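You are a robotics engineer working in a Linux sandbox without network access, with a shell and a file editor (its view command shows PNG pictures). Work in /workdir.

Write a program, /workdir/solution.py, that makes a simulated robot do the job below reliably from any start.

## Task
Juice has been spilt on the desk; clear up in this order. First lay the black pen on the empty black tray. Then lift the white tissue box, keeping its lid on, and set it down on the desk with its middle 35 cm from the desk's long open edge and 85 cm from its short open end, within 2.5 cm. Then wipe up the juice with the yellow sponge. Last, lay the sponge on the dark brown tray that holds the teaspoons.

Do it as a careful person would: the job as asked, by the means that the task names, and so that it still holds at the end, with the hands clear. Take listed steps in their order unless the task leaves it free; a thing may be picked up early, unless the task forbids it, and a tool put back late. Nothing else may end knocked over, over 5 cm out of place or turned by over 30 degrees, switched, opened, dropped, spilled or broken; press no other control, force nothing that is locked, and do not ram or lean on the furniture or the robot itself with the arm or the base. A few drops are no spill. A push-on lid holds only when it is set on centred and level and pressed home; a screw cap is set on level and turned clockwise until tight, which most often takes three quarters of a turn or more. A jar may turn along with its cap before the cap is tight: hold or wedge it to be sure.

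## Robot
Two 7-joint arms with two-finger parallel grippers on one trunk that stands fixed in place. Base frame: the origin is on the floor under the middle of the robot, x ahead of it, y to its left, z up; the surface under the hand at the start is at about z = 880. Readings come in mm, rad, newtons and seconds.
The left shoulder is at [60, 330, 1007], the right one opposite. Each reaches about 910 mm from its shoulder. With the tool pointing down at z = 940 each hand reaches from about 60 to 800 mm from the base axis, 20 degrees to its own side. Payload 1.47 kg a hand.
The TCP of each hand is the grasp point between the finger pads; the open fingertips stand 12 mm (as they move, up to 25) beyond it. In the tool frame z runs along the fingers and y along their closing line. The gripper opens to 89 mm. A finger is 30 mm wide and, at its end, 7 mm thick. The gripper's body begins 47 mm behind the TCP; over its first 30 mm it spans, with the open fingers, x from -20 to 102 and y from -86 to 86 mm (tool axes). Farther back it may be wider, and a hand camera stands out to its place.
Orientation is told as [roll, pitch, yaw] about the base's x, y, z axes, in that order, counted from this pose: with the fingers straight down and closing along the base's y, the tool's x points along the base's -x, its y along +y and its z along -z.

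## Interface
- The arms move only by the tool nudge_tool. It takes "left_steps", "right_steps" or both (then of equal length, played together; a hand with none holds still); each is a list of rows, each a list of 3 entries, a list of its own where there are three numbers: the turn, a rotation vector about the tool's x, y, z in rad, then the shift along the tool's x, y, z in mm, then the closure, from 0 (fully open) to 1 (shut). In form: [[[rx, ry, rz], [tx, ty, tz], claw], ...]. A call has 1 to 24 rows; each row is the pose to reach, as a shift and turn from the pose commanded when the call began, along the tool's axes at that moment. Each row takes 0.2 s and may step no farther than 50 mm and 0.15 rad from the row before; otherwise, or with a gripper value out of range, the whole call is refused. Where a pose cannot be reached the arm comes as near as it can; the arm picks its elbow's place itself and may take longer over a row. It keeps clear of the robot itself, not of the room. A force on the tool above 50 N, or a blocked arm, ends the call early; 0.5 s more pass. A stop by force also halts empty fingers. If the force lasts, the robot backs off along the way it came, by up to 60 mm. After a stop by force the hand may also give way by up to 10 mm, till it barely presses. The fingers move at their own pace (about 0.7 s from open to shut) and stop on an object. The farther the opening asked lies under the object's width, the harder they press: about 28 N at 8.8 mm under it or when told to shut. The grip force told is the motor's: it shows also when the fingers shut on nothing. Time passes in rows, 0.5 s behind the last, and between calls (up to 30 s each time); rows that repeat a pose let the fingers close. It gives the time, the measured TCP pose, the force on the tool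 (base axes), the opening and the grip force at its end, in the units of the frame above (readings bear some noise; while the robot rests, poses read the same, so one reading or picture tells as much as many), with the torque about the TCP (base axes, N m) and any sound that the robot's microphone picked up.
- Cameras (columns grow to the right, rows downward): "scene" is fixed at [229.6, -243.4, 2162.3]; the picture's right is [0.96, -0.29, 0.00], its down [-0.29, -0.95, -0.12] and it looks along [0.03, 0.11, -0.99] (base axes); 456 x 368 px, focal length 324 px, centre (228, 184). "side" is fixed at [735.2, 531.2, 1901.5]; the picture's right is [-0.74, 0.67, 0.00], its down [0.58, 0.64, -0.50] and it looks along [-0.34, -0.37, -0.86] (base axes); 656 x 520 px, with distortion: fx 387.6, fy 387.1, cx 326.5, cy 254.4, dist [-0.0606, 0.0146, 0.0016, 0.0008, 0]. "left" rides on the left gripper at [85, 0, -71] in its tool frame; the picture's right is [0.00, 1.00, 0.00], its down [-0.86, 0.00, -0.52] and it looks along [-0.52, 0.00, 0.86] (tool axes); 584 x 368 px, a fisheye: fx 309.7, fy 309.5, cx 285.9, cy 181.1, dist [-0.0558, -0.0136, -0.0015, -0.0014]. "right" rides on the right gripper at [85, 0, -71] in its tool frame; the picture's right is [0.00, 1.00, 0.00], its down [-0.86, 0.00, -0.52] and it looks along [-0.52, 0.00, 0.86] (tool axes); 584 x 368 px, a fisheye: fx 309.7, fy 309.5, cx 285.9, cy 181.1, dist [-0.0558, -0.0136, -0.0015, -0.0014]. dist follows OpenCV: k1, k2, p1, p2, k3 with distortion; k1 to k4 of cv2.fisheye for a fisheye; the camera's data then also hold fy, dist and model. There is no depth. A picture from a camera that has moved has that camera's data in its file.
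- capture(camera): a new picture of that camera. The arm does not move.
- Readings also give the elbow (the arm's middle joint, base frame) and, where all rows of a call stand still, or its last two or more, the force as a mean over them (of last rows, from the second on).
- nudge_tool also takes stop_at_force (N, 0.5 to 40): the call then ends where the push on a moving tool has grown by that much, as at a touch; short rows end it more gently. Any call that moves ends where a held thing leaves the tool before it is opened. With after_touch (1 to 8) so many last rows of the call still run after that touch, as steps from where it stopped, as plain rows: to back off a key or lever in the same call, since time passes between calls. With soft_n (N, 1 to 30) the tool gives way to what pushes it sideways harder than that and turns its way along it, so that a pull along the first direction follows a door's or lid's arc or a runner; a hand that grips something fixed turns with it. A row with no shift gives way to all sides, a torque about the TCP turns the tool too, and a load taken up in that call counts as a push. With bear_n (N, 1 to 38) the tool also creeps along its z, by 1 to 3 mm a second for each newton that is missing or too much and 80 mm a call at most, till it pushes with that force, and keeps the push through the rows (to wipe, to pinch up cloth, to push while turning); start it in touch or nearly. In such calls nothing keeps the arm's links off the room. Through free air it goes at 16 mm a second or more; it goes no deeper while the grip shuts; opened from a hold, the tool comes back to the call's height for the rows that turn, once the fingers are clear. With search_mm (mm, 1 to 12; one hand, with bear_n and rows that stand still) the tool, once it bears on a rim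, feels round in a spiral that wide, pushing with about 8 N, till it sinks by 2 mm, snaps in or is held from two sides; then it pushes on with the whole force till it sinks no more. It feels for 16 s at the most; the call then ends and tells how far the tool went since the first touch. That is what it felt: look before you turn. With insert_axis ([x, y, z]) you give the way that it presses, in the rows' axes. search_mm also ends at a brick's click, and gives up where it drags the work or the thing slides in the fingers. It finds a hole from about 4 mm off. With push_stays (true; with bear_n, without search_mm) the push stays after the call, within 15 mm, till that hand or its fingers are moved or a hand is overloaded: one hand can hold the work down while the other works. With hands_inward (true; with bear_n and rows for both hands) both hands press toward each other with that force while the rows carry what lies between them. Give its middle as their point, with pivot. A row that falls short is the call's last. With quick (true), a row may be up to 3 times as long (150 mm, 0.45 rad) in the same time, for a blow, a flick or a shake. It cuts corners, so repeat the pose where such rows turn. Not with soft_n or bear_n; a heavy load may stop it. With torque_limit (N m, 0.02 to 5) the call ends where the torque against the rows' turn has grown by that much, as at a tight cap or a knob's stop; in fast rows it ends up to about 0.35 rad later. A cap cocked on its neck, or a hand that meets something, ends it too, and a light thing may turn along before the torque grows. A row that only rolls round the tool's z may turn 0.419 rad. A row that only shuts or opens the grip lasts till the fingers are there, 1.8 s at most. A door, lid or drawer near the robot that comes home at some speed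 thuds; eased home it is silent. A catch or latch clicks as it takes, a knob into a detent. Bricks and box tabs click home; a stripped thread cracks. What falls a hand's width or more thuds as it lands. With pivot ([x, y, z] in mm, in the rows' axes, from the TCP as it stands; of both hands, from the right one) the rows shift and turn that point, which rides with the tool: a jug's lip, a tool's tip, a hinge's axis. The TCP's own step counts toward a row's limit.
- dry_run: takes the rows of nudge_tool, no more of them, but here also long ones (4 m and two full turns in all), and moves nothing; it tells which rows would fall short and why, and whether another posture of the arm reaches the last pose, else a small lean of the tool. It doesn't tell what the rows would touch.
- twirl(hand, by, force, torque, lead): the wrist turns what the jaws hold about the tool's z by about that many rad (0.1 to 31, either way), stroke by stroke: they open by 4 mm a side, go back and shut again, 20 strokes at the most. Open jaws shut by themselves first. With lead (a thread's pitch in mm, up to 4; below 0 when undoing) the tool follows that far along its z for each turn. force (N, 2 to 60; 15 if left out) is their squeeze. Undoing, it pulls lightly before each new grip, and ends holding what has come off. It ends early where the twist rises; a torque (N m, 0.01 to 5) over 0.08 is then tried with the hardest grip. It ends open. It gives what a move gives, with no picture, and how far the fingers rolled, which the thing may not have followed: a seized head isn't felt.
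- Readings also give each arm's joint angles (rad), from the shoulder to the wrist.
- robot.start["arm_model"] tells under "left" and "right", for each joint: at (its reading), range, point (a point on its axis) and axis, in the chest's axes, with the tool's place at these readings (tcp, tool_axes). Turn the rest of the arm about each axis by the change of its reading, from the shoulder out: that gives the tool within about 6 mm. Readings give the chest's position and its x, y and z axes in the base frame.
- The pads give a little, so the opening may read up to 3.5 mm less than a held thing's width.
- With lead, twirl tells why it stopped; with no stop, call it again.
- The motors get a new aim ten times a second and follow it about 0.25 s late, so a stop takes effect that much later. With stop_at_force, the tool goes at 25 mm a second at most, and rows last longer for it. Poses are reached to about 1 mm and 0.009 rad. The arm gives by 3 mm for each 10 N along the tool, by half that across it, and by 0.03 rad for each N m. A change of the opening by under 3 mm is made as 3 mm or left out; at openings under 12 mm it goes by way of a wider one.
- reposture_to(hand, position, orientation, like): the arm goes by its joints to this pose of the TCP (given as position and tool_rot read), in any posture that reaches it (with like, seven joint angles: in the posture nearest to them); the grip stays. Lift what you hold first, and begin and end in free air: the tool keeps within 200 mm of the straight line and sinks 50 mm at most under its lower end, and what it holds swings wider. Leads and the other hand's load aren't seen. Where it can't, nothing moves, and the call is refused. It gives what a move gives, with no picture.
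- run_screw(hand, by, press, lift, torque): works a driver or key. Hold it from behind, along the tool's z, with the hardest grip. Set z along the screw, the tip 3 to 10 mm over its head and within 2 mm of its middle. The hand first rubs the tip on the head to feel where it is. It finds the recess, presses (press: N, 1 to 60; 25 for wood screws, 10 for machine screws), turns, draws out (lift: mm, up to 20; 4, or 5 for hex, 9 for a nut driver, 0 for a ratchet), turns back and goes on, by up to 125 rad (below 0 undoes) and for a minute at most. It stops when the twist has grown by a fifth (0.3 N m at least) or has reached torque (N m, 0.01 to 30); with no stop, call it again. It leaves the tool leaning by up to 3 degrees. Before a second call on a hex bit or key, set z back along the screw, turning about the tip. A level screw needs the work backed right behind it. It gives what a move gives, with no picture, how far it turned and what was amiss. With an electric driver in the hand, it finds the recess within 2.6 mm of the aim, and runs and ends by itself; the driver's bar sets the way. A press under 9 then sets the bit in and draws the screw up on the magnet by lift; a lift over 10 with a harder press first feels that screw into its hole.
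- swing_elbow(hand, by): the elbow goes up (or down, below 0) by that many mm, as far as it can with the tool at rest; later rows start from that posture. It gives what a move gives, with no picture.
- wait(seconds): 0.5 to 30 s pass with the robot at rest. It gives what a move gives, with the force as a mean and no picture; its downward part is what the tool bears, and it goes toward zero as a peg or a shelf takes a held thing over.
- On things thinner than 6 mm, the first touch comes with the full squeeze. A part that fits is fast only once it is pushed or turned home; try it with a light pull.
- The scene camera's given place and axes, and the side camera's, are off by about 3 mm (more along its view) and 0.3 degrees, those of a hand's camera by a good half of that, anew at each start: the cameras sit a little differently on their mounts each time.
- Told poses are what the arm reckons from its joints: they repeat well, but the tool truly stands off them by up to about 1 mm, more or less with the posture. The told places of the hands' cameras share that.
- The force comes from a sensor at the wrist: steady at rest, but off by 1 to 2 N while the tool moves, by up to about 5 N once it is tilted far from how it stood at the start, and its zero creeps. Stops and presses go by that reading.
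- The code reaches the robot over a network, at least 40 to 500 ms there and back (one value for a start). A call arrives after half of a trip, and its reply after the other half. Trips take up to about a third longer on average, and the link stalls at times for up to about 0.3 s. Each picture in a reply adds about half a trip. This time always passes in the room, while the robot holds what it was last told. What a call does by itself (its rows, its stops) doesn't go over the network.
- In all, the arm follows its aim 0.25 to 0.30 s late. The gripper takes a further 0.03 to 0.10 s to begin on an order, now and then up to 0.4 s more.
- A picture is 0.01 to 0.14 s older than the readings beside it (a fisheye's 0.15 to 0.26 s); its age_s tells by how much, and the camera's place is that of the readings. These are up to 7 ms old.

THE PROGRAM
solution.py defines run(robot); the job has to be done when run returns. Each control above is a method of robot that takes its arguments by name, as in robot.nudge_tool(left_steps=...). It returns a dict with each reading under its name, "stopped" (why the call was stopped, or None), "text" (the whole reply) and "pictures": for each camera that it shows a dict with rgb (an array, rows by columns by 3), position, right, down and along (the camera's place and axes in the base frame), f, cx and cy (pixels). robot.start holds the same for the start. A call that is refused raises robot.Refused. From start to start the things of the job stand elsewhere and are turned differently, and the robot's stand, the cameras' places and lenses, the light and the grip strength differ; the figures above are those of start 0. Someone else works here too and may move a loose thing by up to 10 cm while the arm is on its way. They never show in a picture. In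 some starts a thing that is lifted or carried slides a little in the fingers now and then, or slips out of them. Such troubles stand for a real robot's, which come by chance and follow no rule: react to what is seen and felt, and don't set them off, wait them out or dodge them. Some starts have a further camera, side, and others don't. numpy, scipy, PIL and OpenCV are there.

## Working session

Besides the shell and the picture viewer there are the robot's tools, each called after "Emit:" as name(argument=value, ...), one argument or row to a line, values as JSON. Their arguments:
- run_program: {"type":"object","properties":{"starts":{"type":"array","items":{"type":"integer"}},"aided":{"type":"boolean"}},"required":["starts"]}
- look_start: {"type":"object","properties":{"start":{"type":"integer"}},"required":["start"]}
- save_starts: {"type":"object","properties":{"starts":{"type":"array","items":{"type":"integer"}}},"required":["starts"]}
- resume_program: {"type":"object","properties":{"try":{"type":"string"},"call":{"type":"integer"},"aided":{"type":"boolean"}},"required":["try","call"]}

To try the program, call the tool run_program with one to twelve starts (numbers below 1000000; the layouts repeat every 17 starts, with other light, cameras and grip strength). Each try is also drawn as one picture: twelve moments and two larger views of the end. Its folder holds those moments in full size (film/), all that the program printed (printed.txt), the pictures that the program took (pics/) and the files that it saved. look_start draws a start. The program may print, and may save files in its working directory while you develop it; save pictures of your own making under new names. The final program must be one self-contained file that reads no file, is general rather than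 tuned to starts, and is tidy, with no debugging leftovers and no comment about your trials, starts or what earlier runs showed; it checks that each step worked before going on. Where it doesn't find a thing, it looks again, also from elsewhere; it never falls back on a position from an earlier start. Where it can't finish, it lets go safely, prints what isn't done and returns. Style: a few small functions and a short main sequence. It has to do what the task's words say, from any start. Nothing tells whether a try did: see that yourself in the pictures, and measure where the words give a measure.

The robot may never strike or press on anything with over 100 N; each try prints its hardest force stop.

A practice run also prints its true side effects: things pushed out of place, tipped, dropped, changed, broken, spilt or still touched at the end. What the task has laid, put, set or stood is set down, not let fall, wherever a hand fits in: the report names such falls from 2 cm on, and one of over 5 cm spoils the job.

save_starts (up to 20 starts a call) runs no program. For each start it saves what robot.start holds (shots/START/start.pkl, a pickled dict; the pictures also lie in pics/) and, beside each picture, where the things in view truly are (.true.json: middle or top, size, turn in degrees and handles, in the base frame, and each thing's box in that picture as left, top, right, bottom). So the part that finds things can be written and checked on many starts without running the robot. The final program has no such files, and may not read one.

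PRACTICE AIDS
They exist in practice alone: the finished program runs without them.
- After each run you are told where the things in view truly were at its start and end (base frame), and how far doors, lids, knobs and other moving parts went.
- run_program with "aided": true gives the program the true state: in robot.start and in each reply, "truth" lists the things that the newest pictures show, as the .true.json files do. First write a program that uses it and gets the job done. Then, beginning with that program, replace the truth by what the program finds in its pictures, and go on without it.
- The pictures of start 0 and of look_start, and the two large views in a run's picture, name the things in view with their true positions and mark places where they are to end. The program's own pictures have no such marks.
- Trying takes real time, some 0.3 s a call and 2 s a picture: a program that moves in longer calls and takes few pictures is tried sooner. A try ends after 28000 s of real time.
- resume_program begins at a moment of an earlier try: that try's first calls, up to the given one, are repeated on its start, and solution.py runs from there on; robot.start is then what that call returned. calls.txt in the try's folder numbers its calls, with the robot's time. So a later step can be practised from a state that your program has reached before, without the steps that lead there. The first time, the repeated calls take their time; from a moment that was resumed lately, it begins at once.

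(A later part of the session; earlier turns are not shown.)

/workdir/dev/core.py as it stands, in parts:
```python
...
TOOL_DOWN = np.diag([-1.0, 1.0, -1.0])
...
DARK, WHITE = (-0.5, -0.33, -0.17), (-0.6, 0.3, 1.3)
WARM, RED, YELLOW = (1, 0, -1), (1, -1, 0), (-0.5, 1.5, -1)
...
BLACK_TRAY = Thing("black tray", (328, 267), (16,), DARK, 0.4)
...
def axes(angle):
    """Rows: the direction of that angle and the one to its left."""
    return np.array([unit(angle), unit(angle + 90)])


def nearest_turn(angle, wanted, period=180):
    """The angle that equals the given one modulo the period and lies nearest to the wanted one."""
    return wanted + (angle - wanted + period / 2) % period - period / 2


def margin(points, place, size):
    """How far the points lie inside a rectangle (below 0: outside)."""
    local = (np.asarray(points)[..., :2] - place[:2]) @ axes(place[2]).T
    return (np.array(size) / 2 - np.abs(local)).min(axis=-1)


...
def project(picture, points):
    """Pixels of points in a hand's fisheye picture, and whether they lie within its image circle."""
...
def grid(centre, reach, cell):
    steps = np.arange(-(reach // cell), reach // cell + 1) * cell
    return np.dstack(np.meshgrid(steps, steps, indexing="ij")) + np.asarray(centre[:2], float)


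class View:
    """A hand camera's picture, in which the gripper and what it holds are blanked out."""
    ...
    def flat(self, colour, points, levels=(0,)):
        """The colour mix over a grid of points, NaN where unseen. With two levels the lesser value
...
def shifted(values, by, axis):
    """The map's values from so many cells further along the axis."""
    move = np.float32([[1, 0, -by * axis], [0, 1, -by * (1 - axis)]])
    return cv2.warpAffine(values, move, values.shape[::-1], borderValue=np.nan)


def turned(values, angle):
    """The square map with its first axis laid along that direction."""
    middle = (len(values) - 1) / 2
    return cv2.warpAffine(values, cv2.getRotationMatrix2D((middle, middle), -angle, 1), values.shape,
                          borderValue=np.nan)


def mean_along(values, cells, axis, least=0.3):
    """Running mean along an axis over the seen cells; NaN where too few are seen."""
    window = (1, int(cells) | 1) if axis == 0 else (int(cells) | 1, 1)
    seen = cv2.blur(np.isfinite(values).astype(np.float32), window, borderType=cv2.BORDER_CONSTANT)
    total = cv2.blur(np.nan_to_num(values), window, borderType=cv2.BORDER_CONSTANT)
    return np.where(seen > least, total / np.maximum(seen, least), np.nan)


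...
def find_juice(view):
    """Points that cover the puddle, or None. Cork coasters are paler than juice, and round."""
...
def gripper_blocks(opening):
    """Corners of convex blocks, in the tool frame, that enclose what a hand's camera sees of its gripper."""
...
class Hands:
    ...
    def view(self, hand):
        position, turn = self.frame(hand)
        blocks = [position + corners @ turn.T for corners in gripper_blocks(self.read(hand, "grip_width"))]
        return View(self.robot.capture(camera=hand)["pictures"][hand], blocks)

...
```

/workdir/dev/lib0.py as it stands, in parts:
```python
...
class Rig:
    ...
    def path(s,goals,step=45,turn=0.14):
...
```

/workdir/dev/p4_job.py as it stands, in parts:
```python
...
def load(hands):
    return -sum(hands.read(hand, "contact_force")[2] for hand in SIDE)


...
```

View /workdir/pics/m.png

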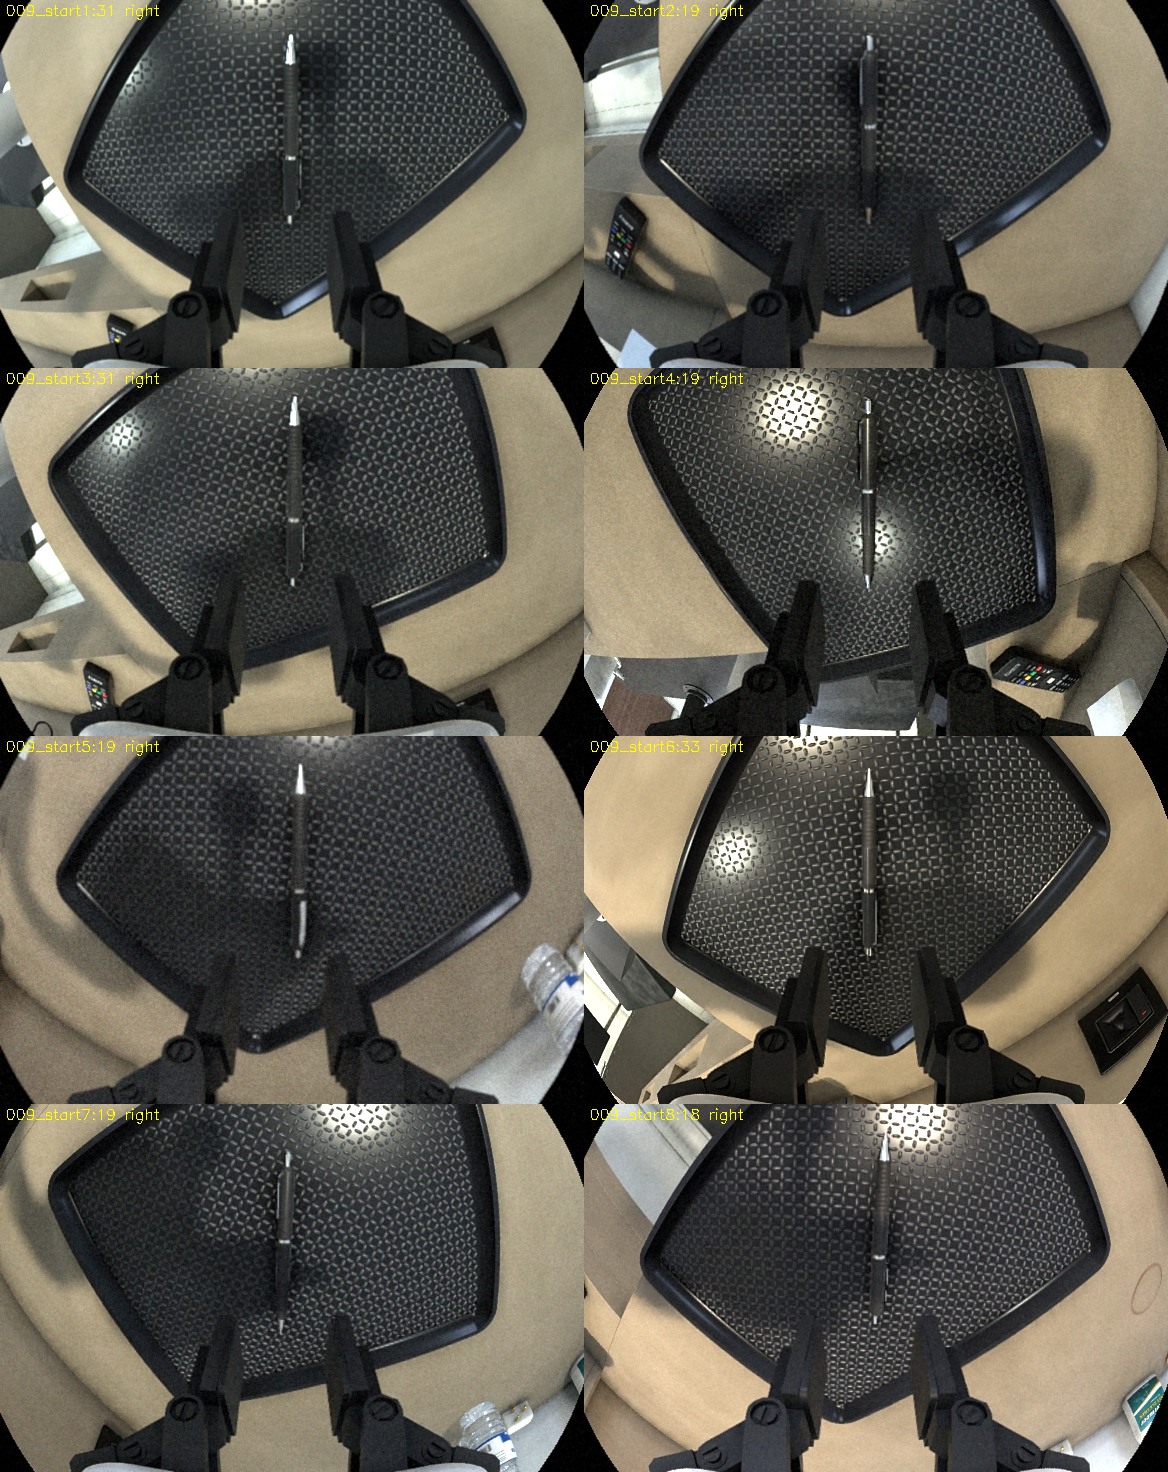

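```bash
cd /workdir && cat > dev/c2.py <<'E'
import sys,pickle,cv2,numpy as np
sys.path.insert(0,'dev'); from core import *
def mk(e):
    h=e['cam']; n=e['now']
    turn=Rotation.from_euler('xyz',n[h+'_tool_rot']).as_matrix()@TOOL_DOWN
    return View(e['pic'],[np.array(n[h+'_position'])+c@turn.T for c in gripper_blocks(n[h+'_grip_width'])])
if __name__=='__main__':
  rows=[]
  for r in sys.argv[1:]:
    log=pickle.load(open(f'runs/{r}/log.pkl','rb'))
    j=[e for e in log if 'wipe_juice' in e['who']]
    p=find_juice(mk(j[0])); c=(p.min(0)+p.max(0))/2
    chk=[e for e in j if e['cam']=='right'][-1]
    last=log[-1]
    col=[]
    for e in (j[0],chk,last):
        v=mk(e); pts=grid(c,110,1.5)
        red=cv2.GaussianBlur(v.flat(RED,pts),(0,0),2); red-=np.nanmedian(red)
        px,_=project(e['pic'],np.dstack([pts,np.full(pts.shape[:2],880.)]))
        im=np.clip(cv2.remap(e['pic']['rgb'],px,None,cv2.INTER_CUBIC)[...,::-1]*1.7,0,255).astype(np.uint8)
        col+=[im,cv2.applyColorMap(np.uint8(np.clip(np.nan_to_num(red)/0.12*200+50,0,255)),cv2.COLORMAP_JET)]
    rows.append(np.vstack(col))
  cv2.imwrite('pics/c2.png',np.hstack(rows))
E
python3 dev/c2.py 008_start0 009_start{1,2,3,4,5,6,7,8}
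```

```text
(no output)
```

View /workdir/pics/c2.png

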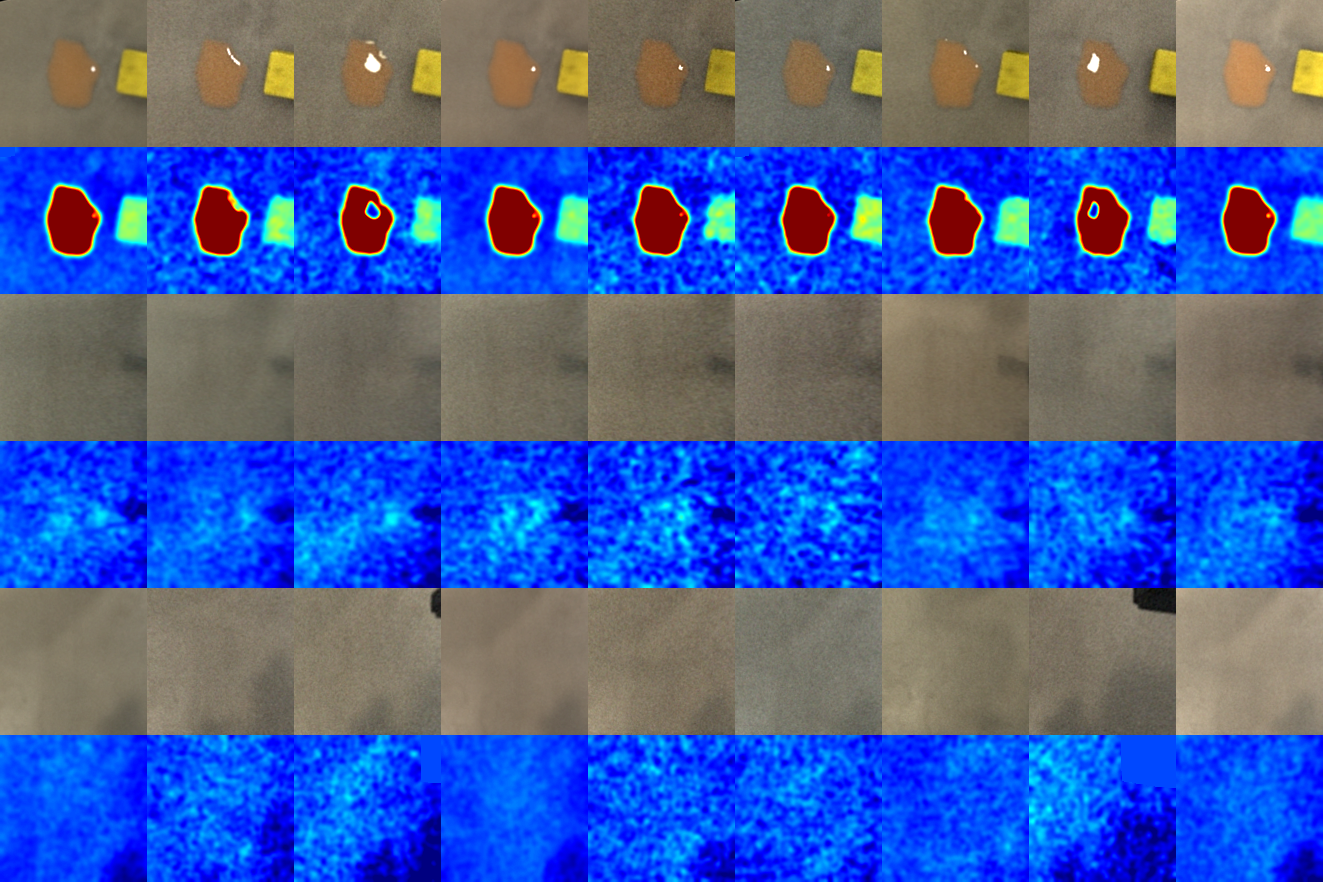

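```bash
cd /workdir && cat > dev/c3.py <<'E'
import sys,pickle,cv2,numpy as np,time
sys.path.insert(0,'dev'); from core import *; from c2 import mk
def bar(view,centre):
    cell=1.5
    points=grid(centre,230,cell); centre=points.mean((0,1))
    dark=view.flat(DARK,points,(7,))
    out=[]
    for angle in np.arange(0,180,2):
        al=turned(dark,angle)
        rough=np.minimum(np.abs(shifted(al,1,0)-shifted(al,-1,0)),0.15)
        rough=mean_along(mean_along(rough,3,1),110/cell,0,0.7)
        sc=np.nan_to_num(np.minimum(shifted(rough,8,1),shifted(rough,-8,1))-rough)
        sr=np.nan_to_num(np.minimum(shifted(rough,8,1),shifted(rough,-8,1))/(rough+0.01))
        out.append((sc,sr))
    return points,centre,np.array(out)
for r in sys.argv[1:]:
    log=pickle.load(open(f'runs/{r}/log.pkl','rb'))
    e=[e for e in log if 'lay_pen' in e['who']][-1]
    T={t['name']:t for t in e['truth']}
    pen=np.array(T['pen']['centre'][:2]); v=mk(e)
    t0=time.time(); points,c,out=bar(v,pen+[7,-9]); dt=time.time()-t0
    P=np.array([c+(points-c)@axes(a) for a in np.arange(0,180,2)])
    penp=np.append(pen,T['pen']['yaw'])
    far=margin(P,penp,(230,60))<0
    tray=np.append(T['black tray']['top'][:2],T['black tray']['yaw'])
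    ins=margin(P,tray,BLACK_TRAY.size)>20
    s=''
    for k in (0,1):
        o=out[:,k]; i=np.unravel_index(np.where(ins,o,0).argmax(),o.shape)
        err=(P[i]-pen)@axes(penp[2]).T
        s+=' | %.3f err %s da %d false-in %.3f false-out %.3f'%(o[i],np.round(err),nearest_turn(i[0]*2-penp[2],0),o[far&ins].max(),o[far&~ins].max())
    print(r,s,'%.1fs'%dt)
E
python3 dev/c3.py 008_start0 009_start{1,2,3,4,5,6,7,8}
```

```text
008_start0  | 0.056 err [-5.  3.] da 0 false-in 0.038 false-out 0.058 | 1.687 err [-5.  3.] da 0 false-in 1.360 false-out 3.507 0.4s
009_start1  | 0.084 err [-6.  2.] da 1 false-in 0.055 false-out 0.037 | 2.752 err [-6.  2.] da 1 false-in 1.618 false-out 1.654 0.3s
009_start2  | 0.057 err [-5. -0.] da -3 false-in 0.039 false-out 0.047 | 1.661 err [-5. -0.] da -3 false-in 1.411 false-out 1.900 0.3s
009_start3  | 0.067 err [-3.  1.] da -3 false-in 0.040 false-out 0.039 | 1.951 err [-3.  1.] da -3 false-in 1.310 false-out 1.537 0.4s
009_start4  | 0.035 err [-3.  1.] da -2 false-in 0.031 false-out 0.034 | 1.346 err [-0.  0.] da -2 false-in 1.287 false-out 1.379 0.4s
009_start5  | 0.062 err [-10.   6.] da -1 false-in 0.037 false-out 0.030 | 1.794 err [-10.   6.] da -1 false-in 1.319 false-out 1.256 0.4s
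009_start6  | 0.080 err [-5.  4.] da 1 false-in 0.036 false-out 0.040 | 2.407 err [-5.  4.] da 1 false-in 1.253 false-out 1.754 0.3s
009_start7  | 0.062 err [-7.  0.] da -2 false-in 0.047 false-out 0.039 | 1.839 err [-9.  1.] da -2 false-in 1.486 false-out 1.559 0.3s
009_start8  | 0.071 err [-7.  2.] da -2 false-in 0.038 false-out 0.044 | 2.072 err [-7.  2.] da -2 false-in 1.365 false-out 1.723 0.4s
```

```bash
cd /workdir && cat > dev/c4.py <<'E'
import sys,pickle,cv2,numpy as np,time,itertools
sys.path.insert(0,'dev'); from core import *; from c2 import mk
D=[]
for r in sys.argv[1:]:
    log=pickle.load(open(f'runs/{r}/log.pkl','rb'))
    e=[e for e in log if 'lay_pen' in e['who']][-1]
    T={t['name']:t for t in e['truth']}
    pen=np.array(T['pen']['centre'][:2]); v=mk(e)
    D.append((v,np.append(pen,T['pen']['yaw']),np.append(T['black tray']['top'][:2],T['black tray']['yaw'])))
ims=[]
for v,pen,tray in D:
    d=turned(v.flat(DARK,grid(pen,80,0.6),(7,)),pen[2]); d=d-np.nanmedian(d)
    ims.append(np.uint8(np.clip(128-np.nan_to_num(d)*150,0,255))[:,66:-66])
cv2.imwrite('pics/c4.png',np.hstack(ims))
A=np.arange(0,180,3)
for cell,sig,st,wid,off,clip in [(1.5,0.6,1,3,8,0.15),(1.5,1,1,3,8,0.15),(1.5,1,1,3,8,1),(1.5,1,2,3,8,0.3),(1,1,2,5,11,0.3),(1,1.5,2,5,11,0.3),(1,1.5,2,3,11,0.3),(1,1.5,2,3,11,0.1)]:
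  s=''
  for v,pen,tray in D:
    points=grid(pen[:2]+[7,-9],200,cell); c=points.mean((0,1))
    dark=cv2.GaussianBlur(v.flat(DARK,points,(7,)),(0,0),sig)
    o=[]
    for a in A:
        al=turned(dark,a)
        rough=np.minimum(np.abs(shifted(al,st,0)-shifted(al,-st,0)),clip)
        rough=mean_along(mean_along(rough,wid,1),100/cell,0,0.7)
        o.append(np.nan_to_num(np.minimum(shifted(rough,off,1),shifted(rough,-off,1))/(rough+0.005)))
    o=np.array(o)
    P=np.array([c+(points-c)@axes(a) for a in A])
    far=margin(P,pen,(230,60))<0; ins=margin(P,tray,BLACK_TRAY.size)>20
    s+=' %.2f/%.2f'%(o[margin(P,pen,(40,14))>0].max(),o[far&ins].max())
  print(cell,sig,st,wid,off,clip,s)
E
python3 dev/c4.py 008_start0 009_start{1,2,3,4,5,6,7,8}
```

```text
1.5 0.6 1 3 8 0.15  1.81/1.76 2.80/2.02 1.79/1.80 2.21/1.79 1.34/1.67 2.15/1.73 2.75/1.56 2.05/1.98 2.18/1.87
1.5 1 1 3 8 0.15  1.50/2.19 1.91/2.10 1.60/2.22 1.74/2.11 1.37/2.29 1.73/2.11 2.29/2.00 1.62/2.13 1.78/2.26
1.5 1 1 3 8 1  1.90/2.31 1.76/2.50 1.78/2.37 2.04/2.33 1.62/2.47 1.81/2.42 1.83/2.33 1.68/2.30 1.35/2.43
1.5 1 2 3 8 0.3  1.50/2.04 1.55/2.02 1.33/2.61 1.65/1.88 1.42/2.09 1.40/2.05 1.54/2.19 1.36/1.93 1.19/1.92
1 1 2 5 11 0.3  1.71/1.72 2.45/2.19 1.84/1.74 2.26/1.78 1.44/1.72 2.07/2.08 2.88/1.70 2.03/2.06 2.08/1.72
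1 1.5 2 5 11 0.3  1.61/1.75 1.57/2.33 1.50/1.87 1.70/1.84 1.44/1.82 1.67/1.97 2.01/1.91 1.56/1.77 1.46/1.87
1 1.5 2 3 11 0.3  1.86/2.52 1.78/2.58 1.74/2.46 2.21/2.52 1.63/2.47 1.70/2.55 2.05/2.48 1.65/2.61 1.70/2.66
1 1.5 2 3 11 0.1  1.42/1.81 1.90/1.86 1.39/1.80 1.86/2.18 1.32/1.82 1.52/1.81 2.10/1.76 1.54/2.06 1.59/2.04
```

View /workdir/pics/c4.png

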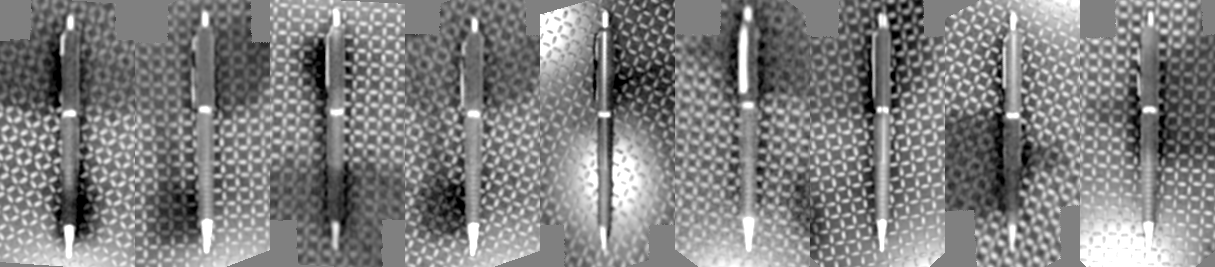

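```bash
cd /workdir && cat > dev/c5.py <<'E'
import sys,pickle,cv2,numpy as np,time,itertools
sys.path.insert(0,'dev'); from core import *; from c2 import mk
D=[];D2=[]
for r in sys.argv[1:]:
    log=pickle.load(open(f'runs/{r}/log.pkl','rb'))
    for e,L in (([e for e in log if 'lay_pen' in e['who']][-1],D),([e for e in log if 'pick_pen' in e['who']][0],D2)):
        T={t['name']:t for t in e['truth']}
        pen=np.array(T['pen']['centre'][:2]); v=mk(e)
        L.append((v,np.append(pen,T['pen']['yaw'])))
A=np.arange(0,360,2)
for DD in (D,D2):
 for cell,s1,s2,k,wm in [(1.5,1,3,3,0.3),(1.5,1.3,3,3,0.3),(1.5,1.3,4,3,0.3),(1.5,1.6,4,3,0.3),(1.5,1.3,4,3,0.6)]:
  s=''
  for v,pen in DD:
    points=grid(pen[:2]+[7,-9],220,cell); c=points.mean((0,1))
    b=-v.flat(DARK,points,(9,))
    spot=cv2.GaussianBlur(b,(0,0),s1)-cv2.GaussianBlur(b,(0,0),s2)
    spot=cv2.dilate(np.tanh(np.nan_to_num(spot)/0.3),np.ones((k,k)))
    o=[]
    for a in A:
        al=turned(spot,a)
        t=np.nan_to_num([shifted(al,d/cell,0) for d in (-68,-13,63)])
        o.append((1-wm)*t.mean(0)+wm*t.min(0))
    o=np.array(o)
    P=np.array([c+(points-c)@axes(a) for a in A])
    far=margin(P,pen,(260,140))<0
    s+=' %.2f/%.2f'%(o[margin(P,pen,(30,20))>0].max(),o[far].max())
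  print(cell,s1,s2,k,wm,s)
E
python3 dev/c5.py 008_start0 009_start{1,2,3,4,5,6,7,8}
```

```text
1.5 1 3 3 0.3  0.98/0.73 0.95/0.78 0.90/0.79 0.71/0.71 0.91/0.69 0.47/0.66 0.63/0.71 0.75/0.69 0.46/0.69
1.5 1.3 3 3 0.3  0.93/0.59 0.89/0.67 0.80/0.69 0.69/0.55 0.80/0.61 0.44/0.55 0.56/0.60 0.69/0.57 0.41/0.61
1.5 1.3 4 3 0.3  0.48/0.69 0.45/0.78 0.61/0.82 0.44/0.70 0.40/0.75 0.45/0.68 0.41/0.74 0.43/0.74 0.37/0.70
1.5 1.6 4 3 0.3  0.44/0.60 0.44/0.73 0.55/0.77 0.42/0.63 0.34/0.68 0.43/0.59 0.38/0.67 0.39/0.67 0.34/0.65
1.5 1.3 4 3 0.6  0.41/0.68 0.36/0.78 0.58/0.80 0.33/0.69 0.32/0.73 0.32/0.68 0.27/0.73 0.26/0.73 0.29/0.67
1.5 1 3 3 0.3  0.65/0.84 0.74/0.62 0.59/0.65 0.59/0.77 0.38/0.64 0.50/0.70 0.74/0.57 0.41/0.61 0.42/0.86
1.5 1.3 3 3 0.3  0.53/0.77 0.60/0.54 0.47/0.58 0.46/0.68 0.34/0.56 0.39/0.63 0.63/0.49 0.32/0.55 0.32/0.77
1.5 1.3 4 3 0.3  0.55/0.89 0.66/0.66 0.53/0.69 0.34/0.79 0.41/0.68 0.31/0.75 0.41/0.59 0.34/0.64 0.30/0.86
1.5 1.6 4 3 0.3  0.45/0.83 0.50/0.60 0.42/0.64 0.27/0.74 0.36/0.62 0.24/0.69 0.35/0.52 0.26/0.57 0.25/0.82
1.5 1.3 4 3 0.6  0.52/0.88 0.65/0.61 0.48/0.62 0.23/0.75 0.33/0.68 0.26/0.70 0.28/0.55 0.22/0.61 0.22/0.84
```

```bash
cd /workdir && cat > dev/c6.py <<'E'
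import sys,pickle,cv2,numpy as np,time,itertools
sys.path.insert(0,'dev'); from core import *; from c2 import mk
cols=[]
for r in sys.argv[1:]:
    log=pickle.load(open(f'runs/{r}/log.pkl','rb'))
    L=[e for e in log if 'put_pen_on_tray/locate' in e['who'] and e['finds'][0][0]=='black tray']
    a,b=L[0],L[-1]
    tray=a['finds'][0][3]
    pts=grid(tray,200,1.5)
    A,B=(-mk(e).flat(DARK,pts,(6,)) for e in (a,b))
    d=B-A; d-=np.nanmedian(d)
    cols.append(np.vstack([np.uint8(np.clip(90+np.nan_to_num(B-np.nanmedian(B[90:170,90:170]))*150,0,255)),np.uint8(np.clip(128+np.nan_to_num(d)*300,0,255))]))
cols.append(cols[0]*0)
cv2.imwrite('pics/c6.png',np.vstack([np.hstack(cols[:5]),np.hstack(cols[5:10])]))
E
python3 dev/c6.py 008_start0 009_start{1,2,3,4,5,6,7,8}
```

```text
(no output)
```

View /workdir/pics/c6.png

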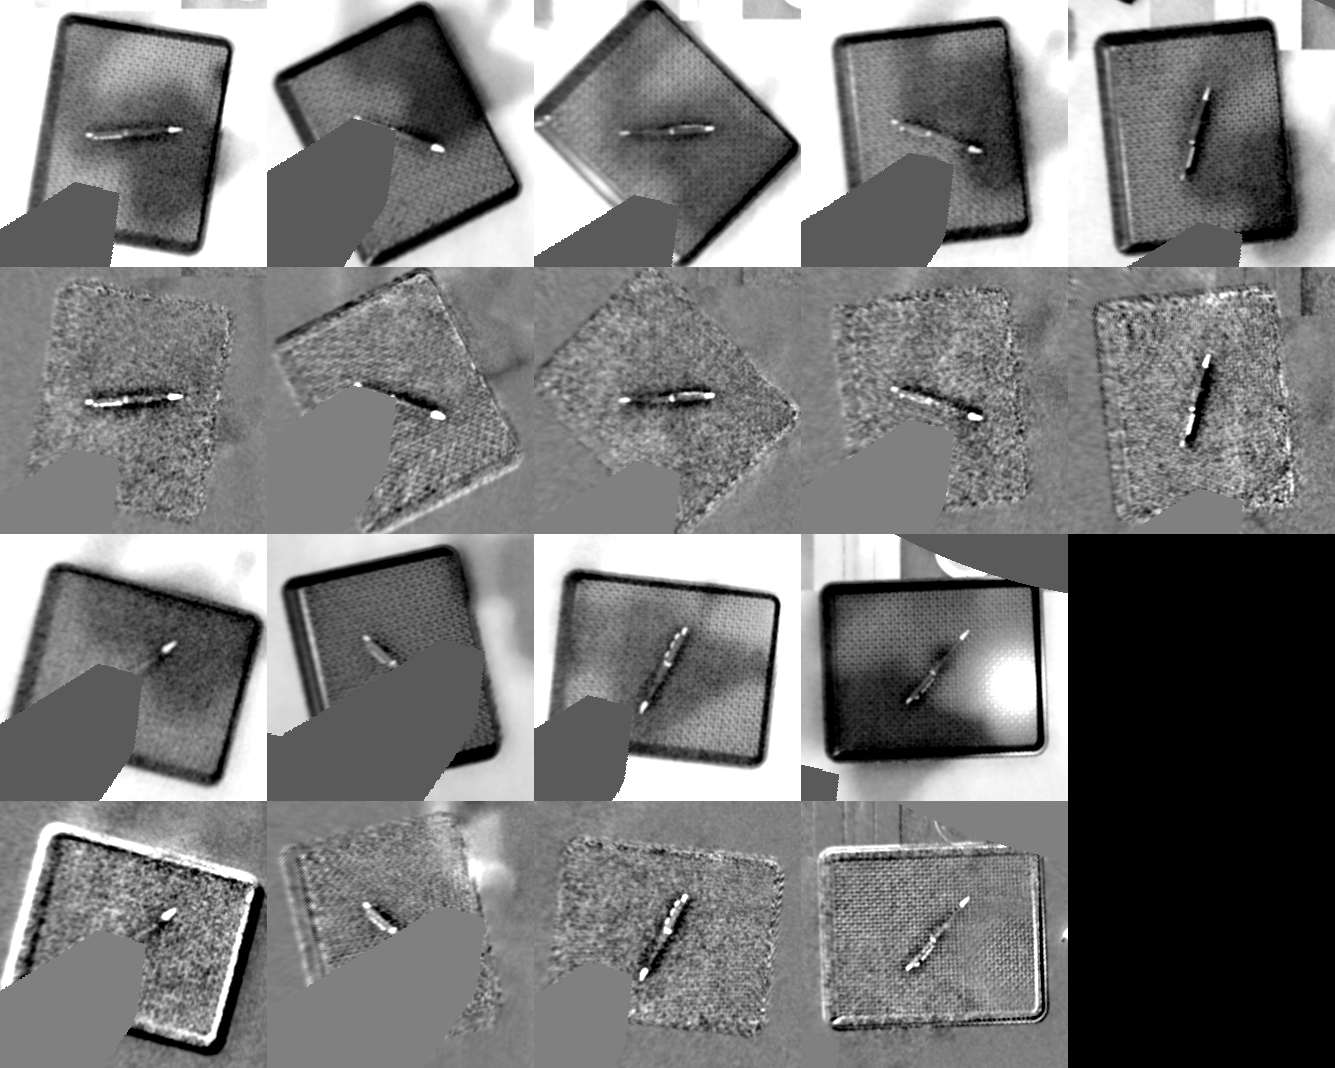

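```bash
cd /workdir && cat > dev/c7.py <<'E'
import sys,pickle,cv2,numpy as np,time,itertools
sys.path.insert(0,'dev'); from core import *; from c2 import mk
D=[];D2=[];D3=[]
for r in sys.argv[1:]:
    log=pickle.load(open(f'runs/{r}/log.pkl','rb'))
    L=[e for e in log if 'put_pen_on_tray/locate' in e['who'] and e['finds'][0][0]=='black tray']
    n=[e for e in log if 'lay_pen' in e['who']][-1]
    T={t['name']:t for t in n['truth']}; pen=np.append(T['pen']['centre'][:2],T['pen']['yaw'])
    tray=L[-1]['finds'][0][3]
    D.append((mk(L[-1]),pen,tray)); D2.append((mk(n),pen,tray)); D3.append((mk(L[0]),pen,tray))
A=np.arange(0,180,2)
for DD in (D,D2,D3):
 print()
 for cell,s1,lat,al_,half in [(2,0.7,4,6,33),(2,1,4,6,33),(2,1,5,7,33),(2,1.3,5,7,33)]:
  s=''
  for v,pen,tray in DD:
    points=grid(tray,260,cell); c=points.mean((0,1))
    b=cv2.GaussianBlur(-v.flat(DARK,points,(9,)),(5,5),s1)
    o=[]
    for a in A:
        al=turned(b,a)
        beside=np.maximum(shifted(al,lat,1),shifted(al,-lat,1))
        ends=[shifted(cv2.dilate(np.nan_to_num(al-np.maximum(beside,shifted(al,e*al_,0))),np.ones((3,1))),e*half,0) for e in (-1,1)]
        o.append(np.nan_to_num(np.min(ends,0)))
    o=np.array(o)
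    P=np.array([c+(points-c)@axes(a) for a in A])
    far=(margin(P,pen,(260,140))<0)&(margin(P,tray,BLACK_TRAY.size)>-40); ins=margin(P,tray,BLACK_TRAY.size)>20
    s+=' %.2f/%.2f/%.2f'%(o[margin(P,pen,(30,20))>0].max(),o[far&ins].max(),o[far].max())
  print(cell,s1,lat,al_,s)
E
python3 dev/c7.py 008_start0 009_start{1,2,3,4,5,6,7,8}
```

```text
2 0.7 4 6  0.89/0.13/0.13 0.07/0.11/0.11 0.51/0.13/0.22 0.54/0.12/0.12 0.38/0.17/0.30 0.06/0.12/0.12 0.00/0.11/0.15 0.87/0.16/0.16 0.86/0.32/0.32
2 1 4 6  0.76/0.09/0.09 0.05/0.09/0.09 0.42/0.13/0.21 0.47/0.09/0.09 0.31/0.16/0.26 0.04/0.11/0.11 0.00/0.08/0.14 0.75/0.14/0.14 0.73/0.22/0.22
2 1 5 7  0.75/0.10/0.10 0.04/0.09/0.09 0.43/0.16/0.24 0.44/0.09/0.09 0.29/0.16/0.26 0.04/0.11/0.11 0.00/0.10/0.15 0.71/0.16/0.16 0.75/0.10/0.10
2 1.3 5 7  0.66/0.08/0.08 0.03/0.08/0.08 0.37/0.13/0.19 0.39/0.08/0.08 0.24/0.14/0.23 0.03/0.10/0.10 0.00/0.08/0.13 0.63/0.14/0.14 0.66/0.09/0.09

2 0.7 4 6  0.26/0.24/0.24 0.70/0.30/0.30 0.35/0.18/0.23 0.59/0.19/0.19 0.43/0.22/0.22 0.65/0.23/0.26 0.62/0.19/0.19 0.42/0.16/0.16 0.17/0.42/0.42
2 1 4 6  0.07/0.18/0.18 0.57/0.22/0.23 0.28/0.12/0.12 0.48/0.15/0.15 0.27/0.20/0.20 0.55/0.15/0.19 0.51/0.10/0.10 0.31/0.10/0.10 0.05/0.27/0.27
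2 1 5 7  0.08/0.23/0.23 0.61/0.20/0.27 0.28/0.13/0.13 0.49/0.26/0.26 0.25/0.27/0.27 0.54/0.13/0.19 0.52/0.10/0.10 0.29/0.11/0.11 0.04/0.25/0.25
2 1.3 5 7  0.05/0.18/0.20 0.51/0.18/0.27 0.22/0.11/0.11 0.37/0.23/0.23 0.17/0.22/0.22 0.48/0.11/0.14 0.41/0.08/0.08 0.20/0.07/0.07 0.03/0.23/0.23

2 0.7 4 6  0.08/0.12/0.12 0.09/0.12/0.12 0.06/0.14/0.19 0.09/0.19/0.19 0.08/0.17/0.27 0.05/0.14/0.14 0.00/0.15/0.16 0.08/0.16/0.16 0.06/0.12/0.12
2 1 4 6  0.07/0.09/0.09 0.05/0.08/0.08 0.05/0.12/0.18 0.07/0.16/0.16 0.06/0.14/0.24 0.05/0.12/0.12 0.00/0.10/0.15 0.05/0.11/0.11 0.03/0.09/0.09
2 1 5 7  0.06/0.10/0.10 0.04/0.07/0.07 0.05/0.12/0.19 0.06/0.15/0.15 0.08/0.15/0.25 0.03/0.11/0.11 0.00/0.07/0.18 0.03/0.11/0.11 0.03/0.10/0.10
2 1.3 5 7  0.05/0.07/0.07 0.03/0.06/0.06 0.04/0.10/0.17 0.05/0.13/0.13 0.06/0.13/0.20 0.03/0.09/0.09 0.00/0.05/0.17 0.02/0.10/0.10 0.01/0.09/0.09
```

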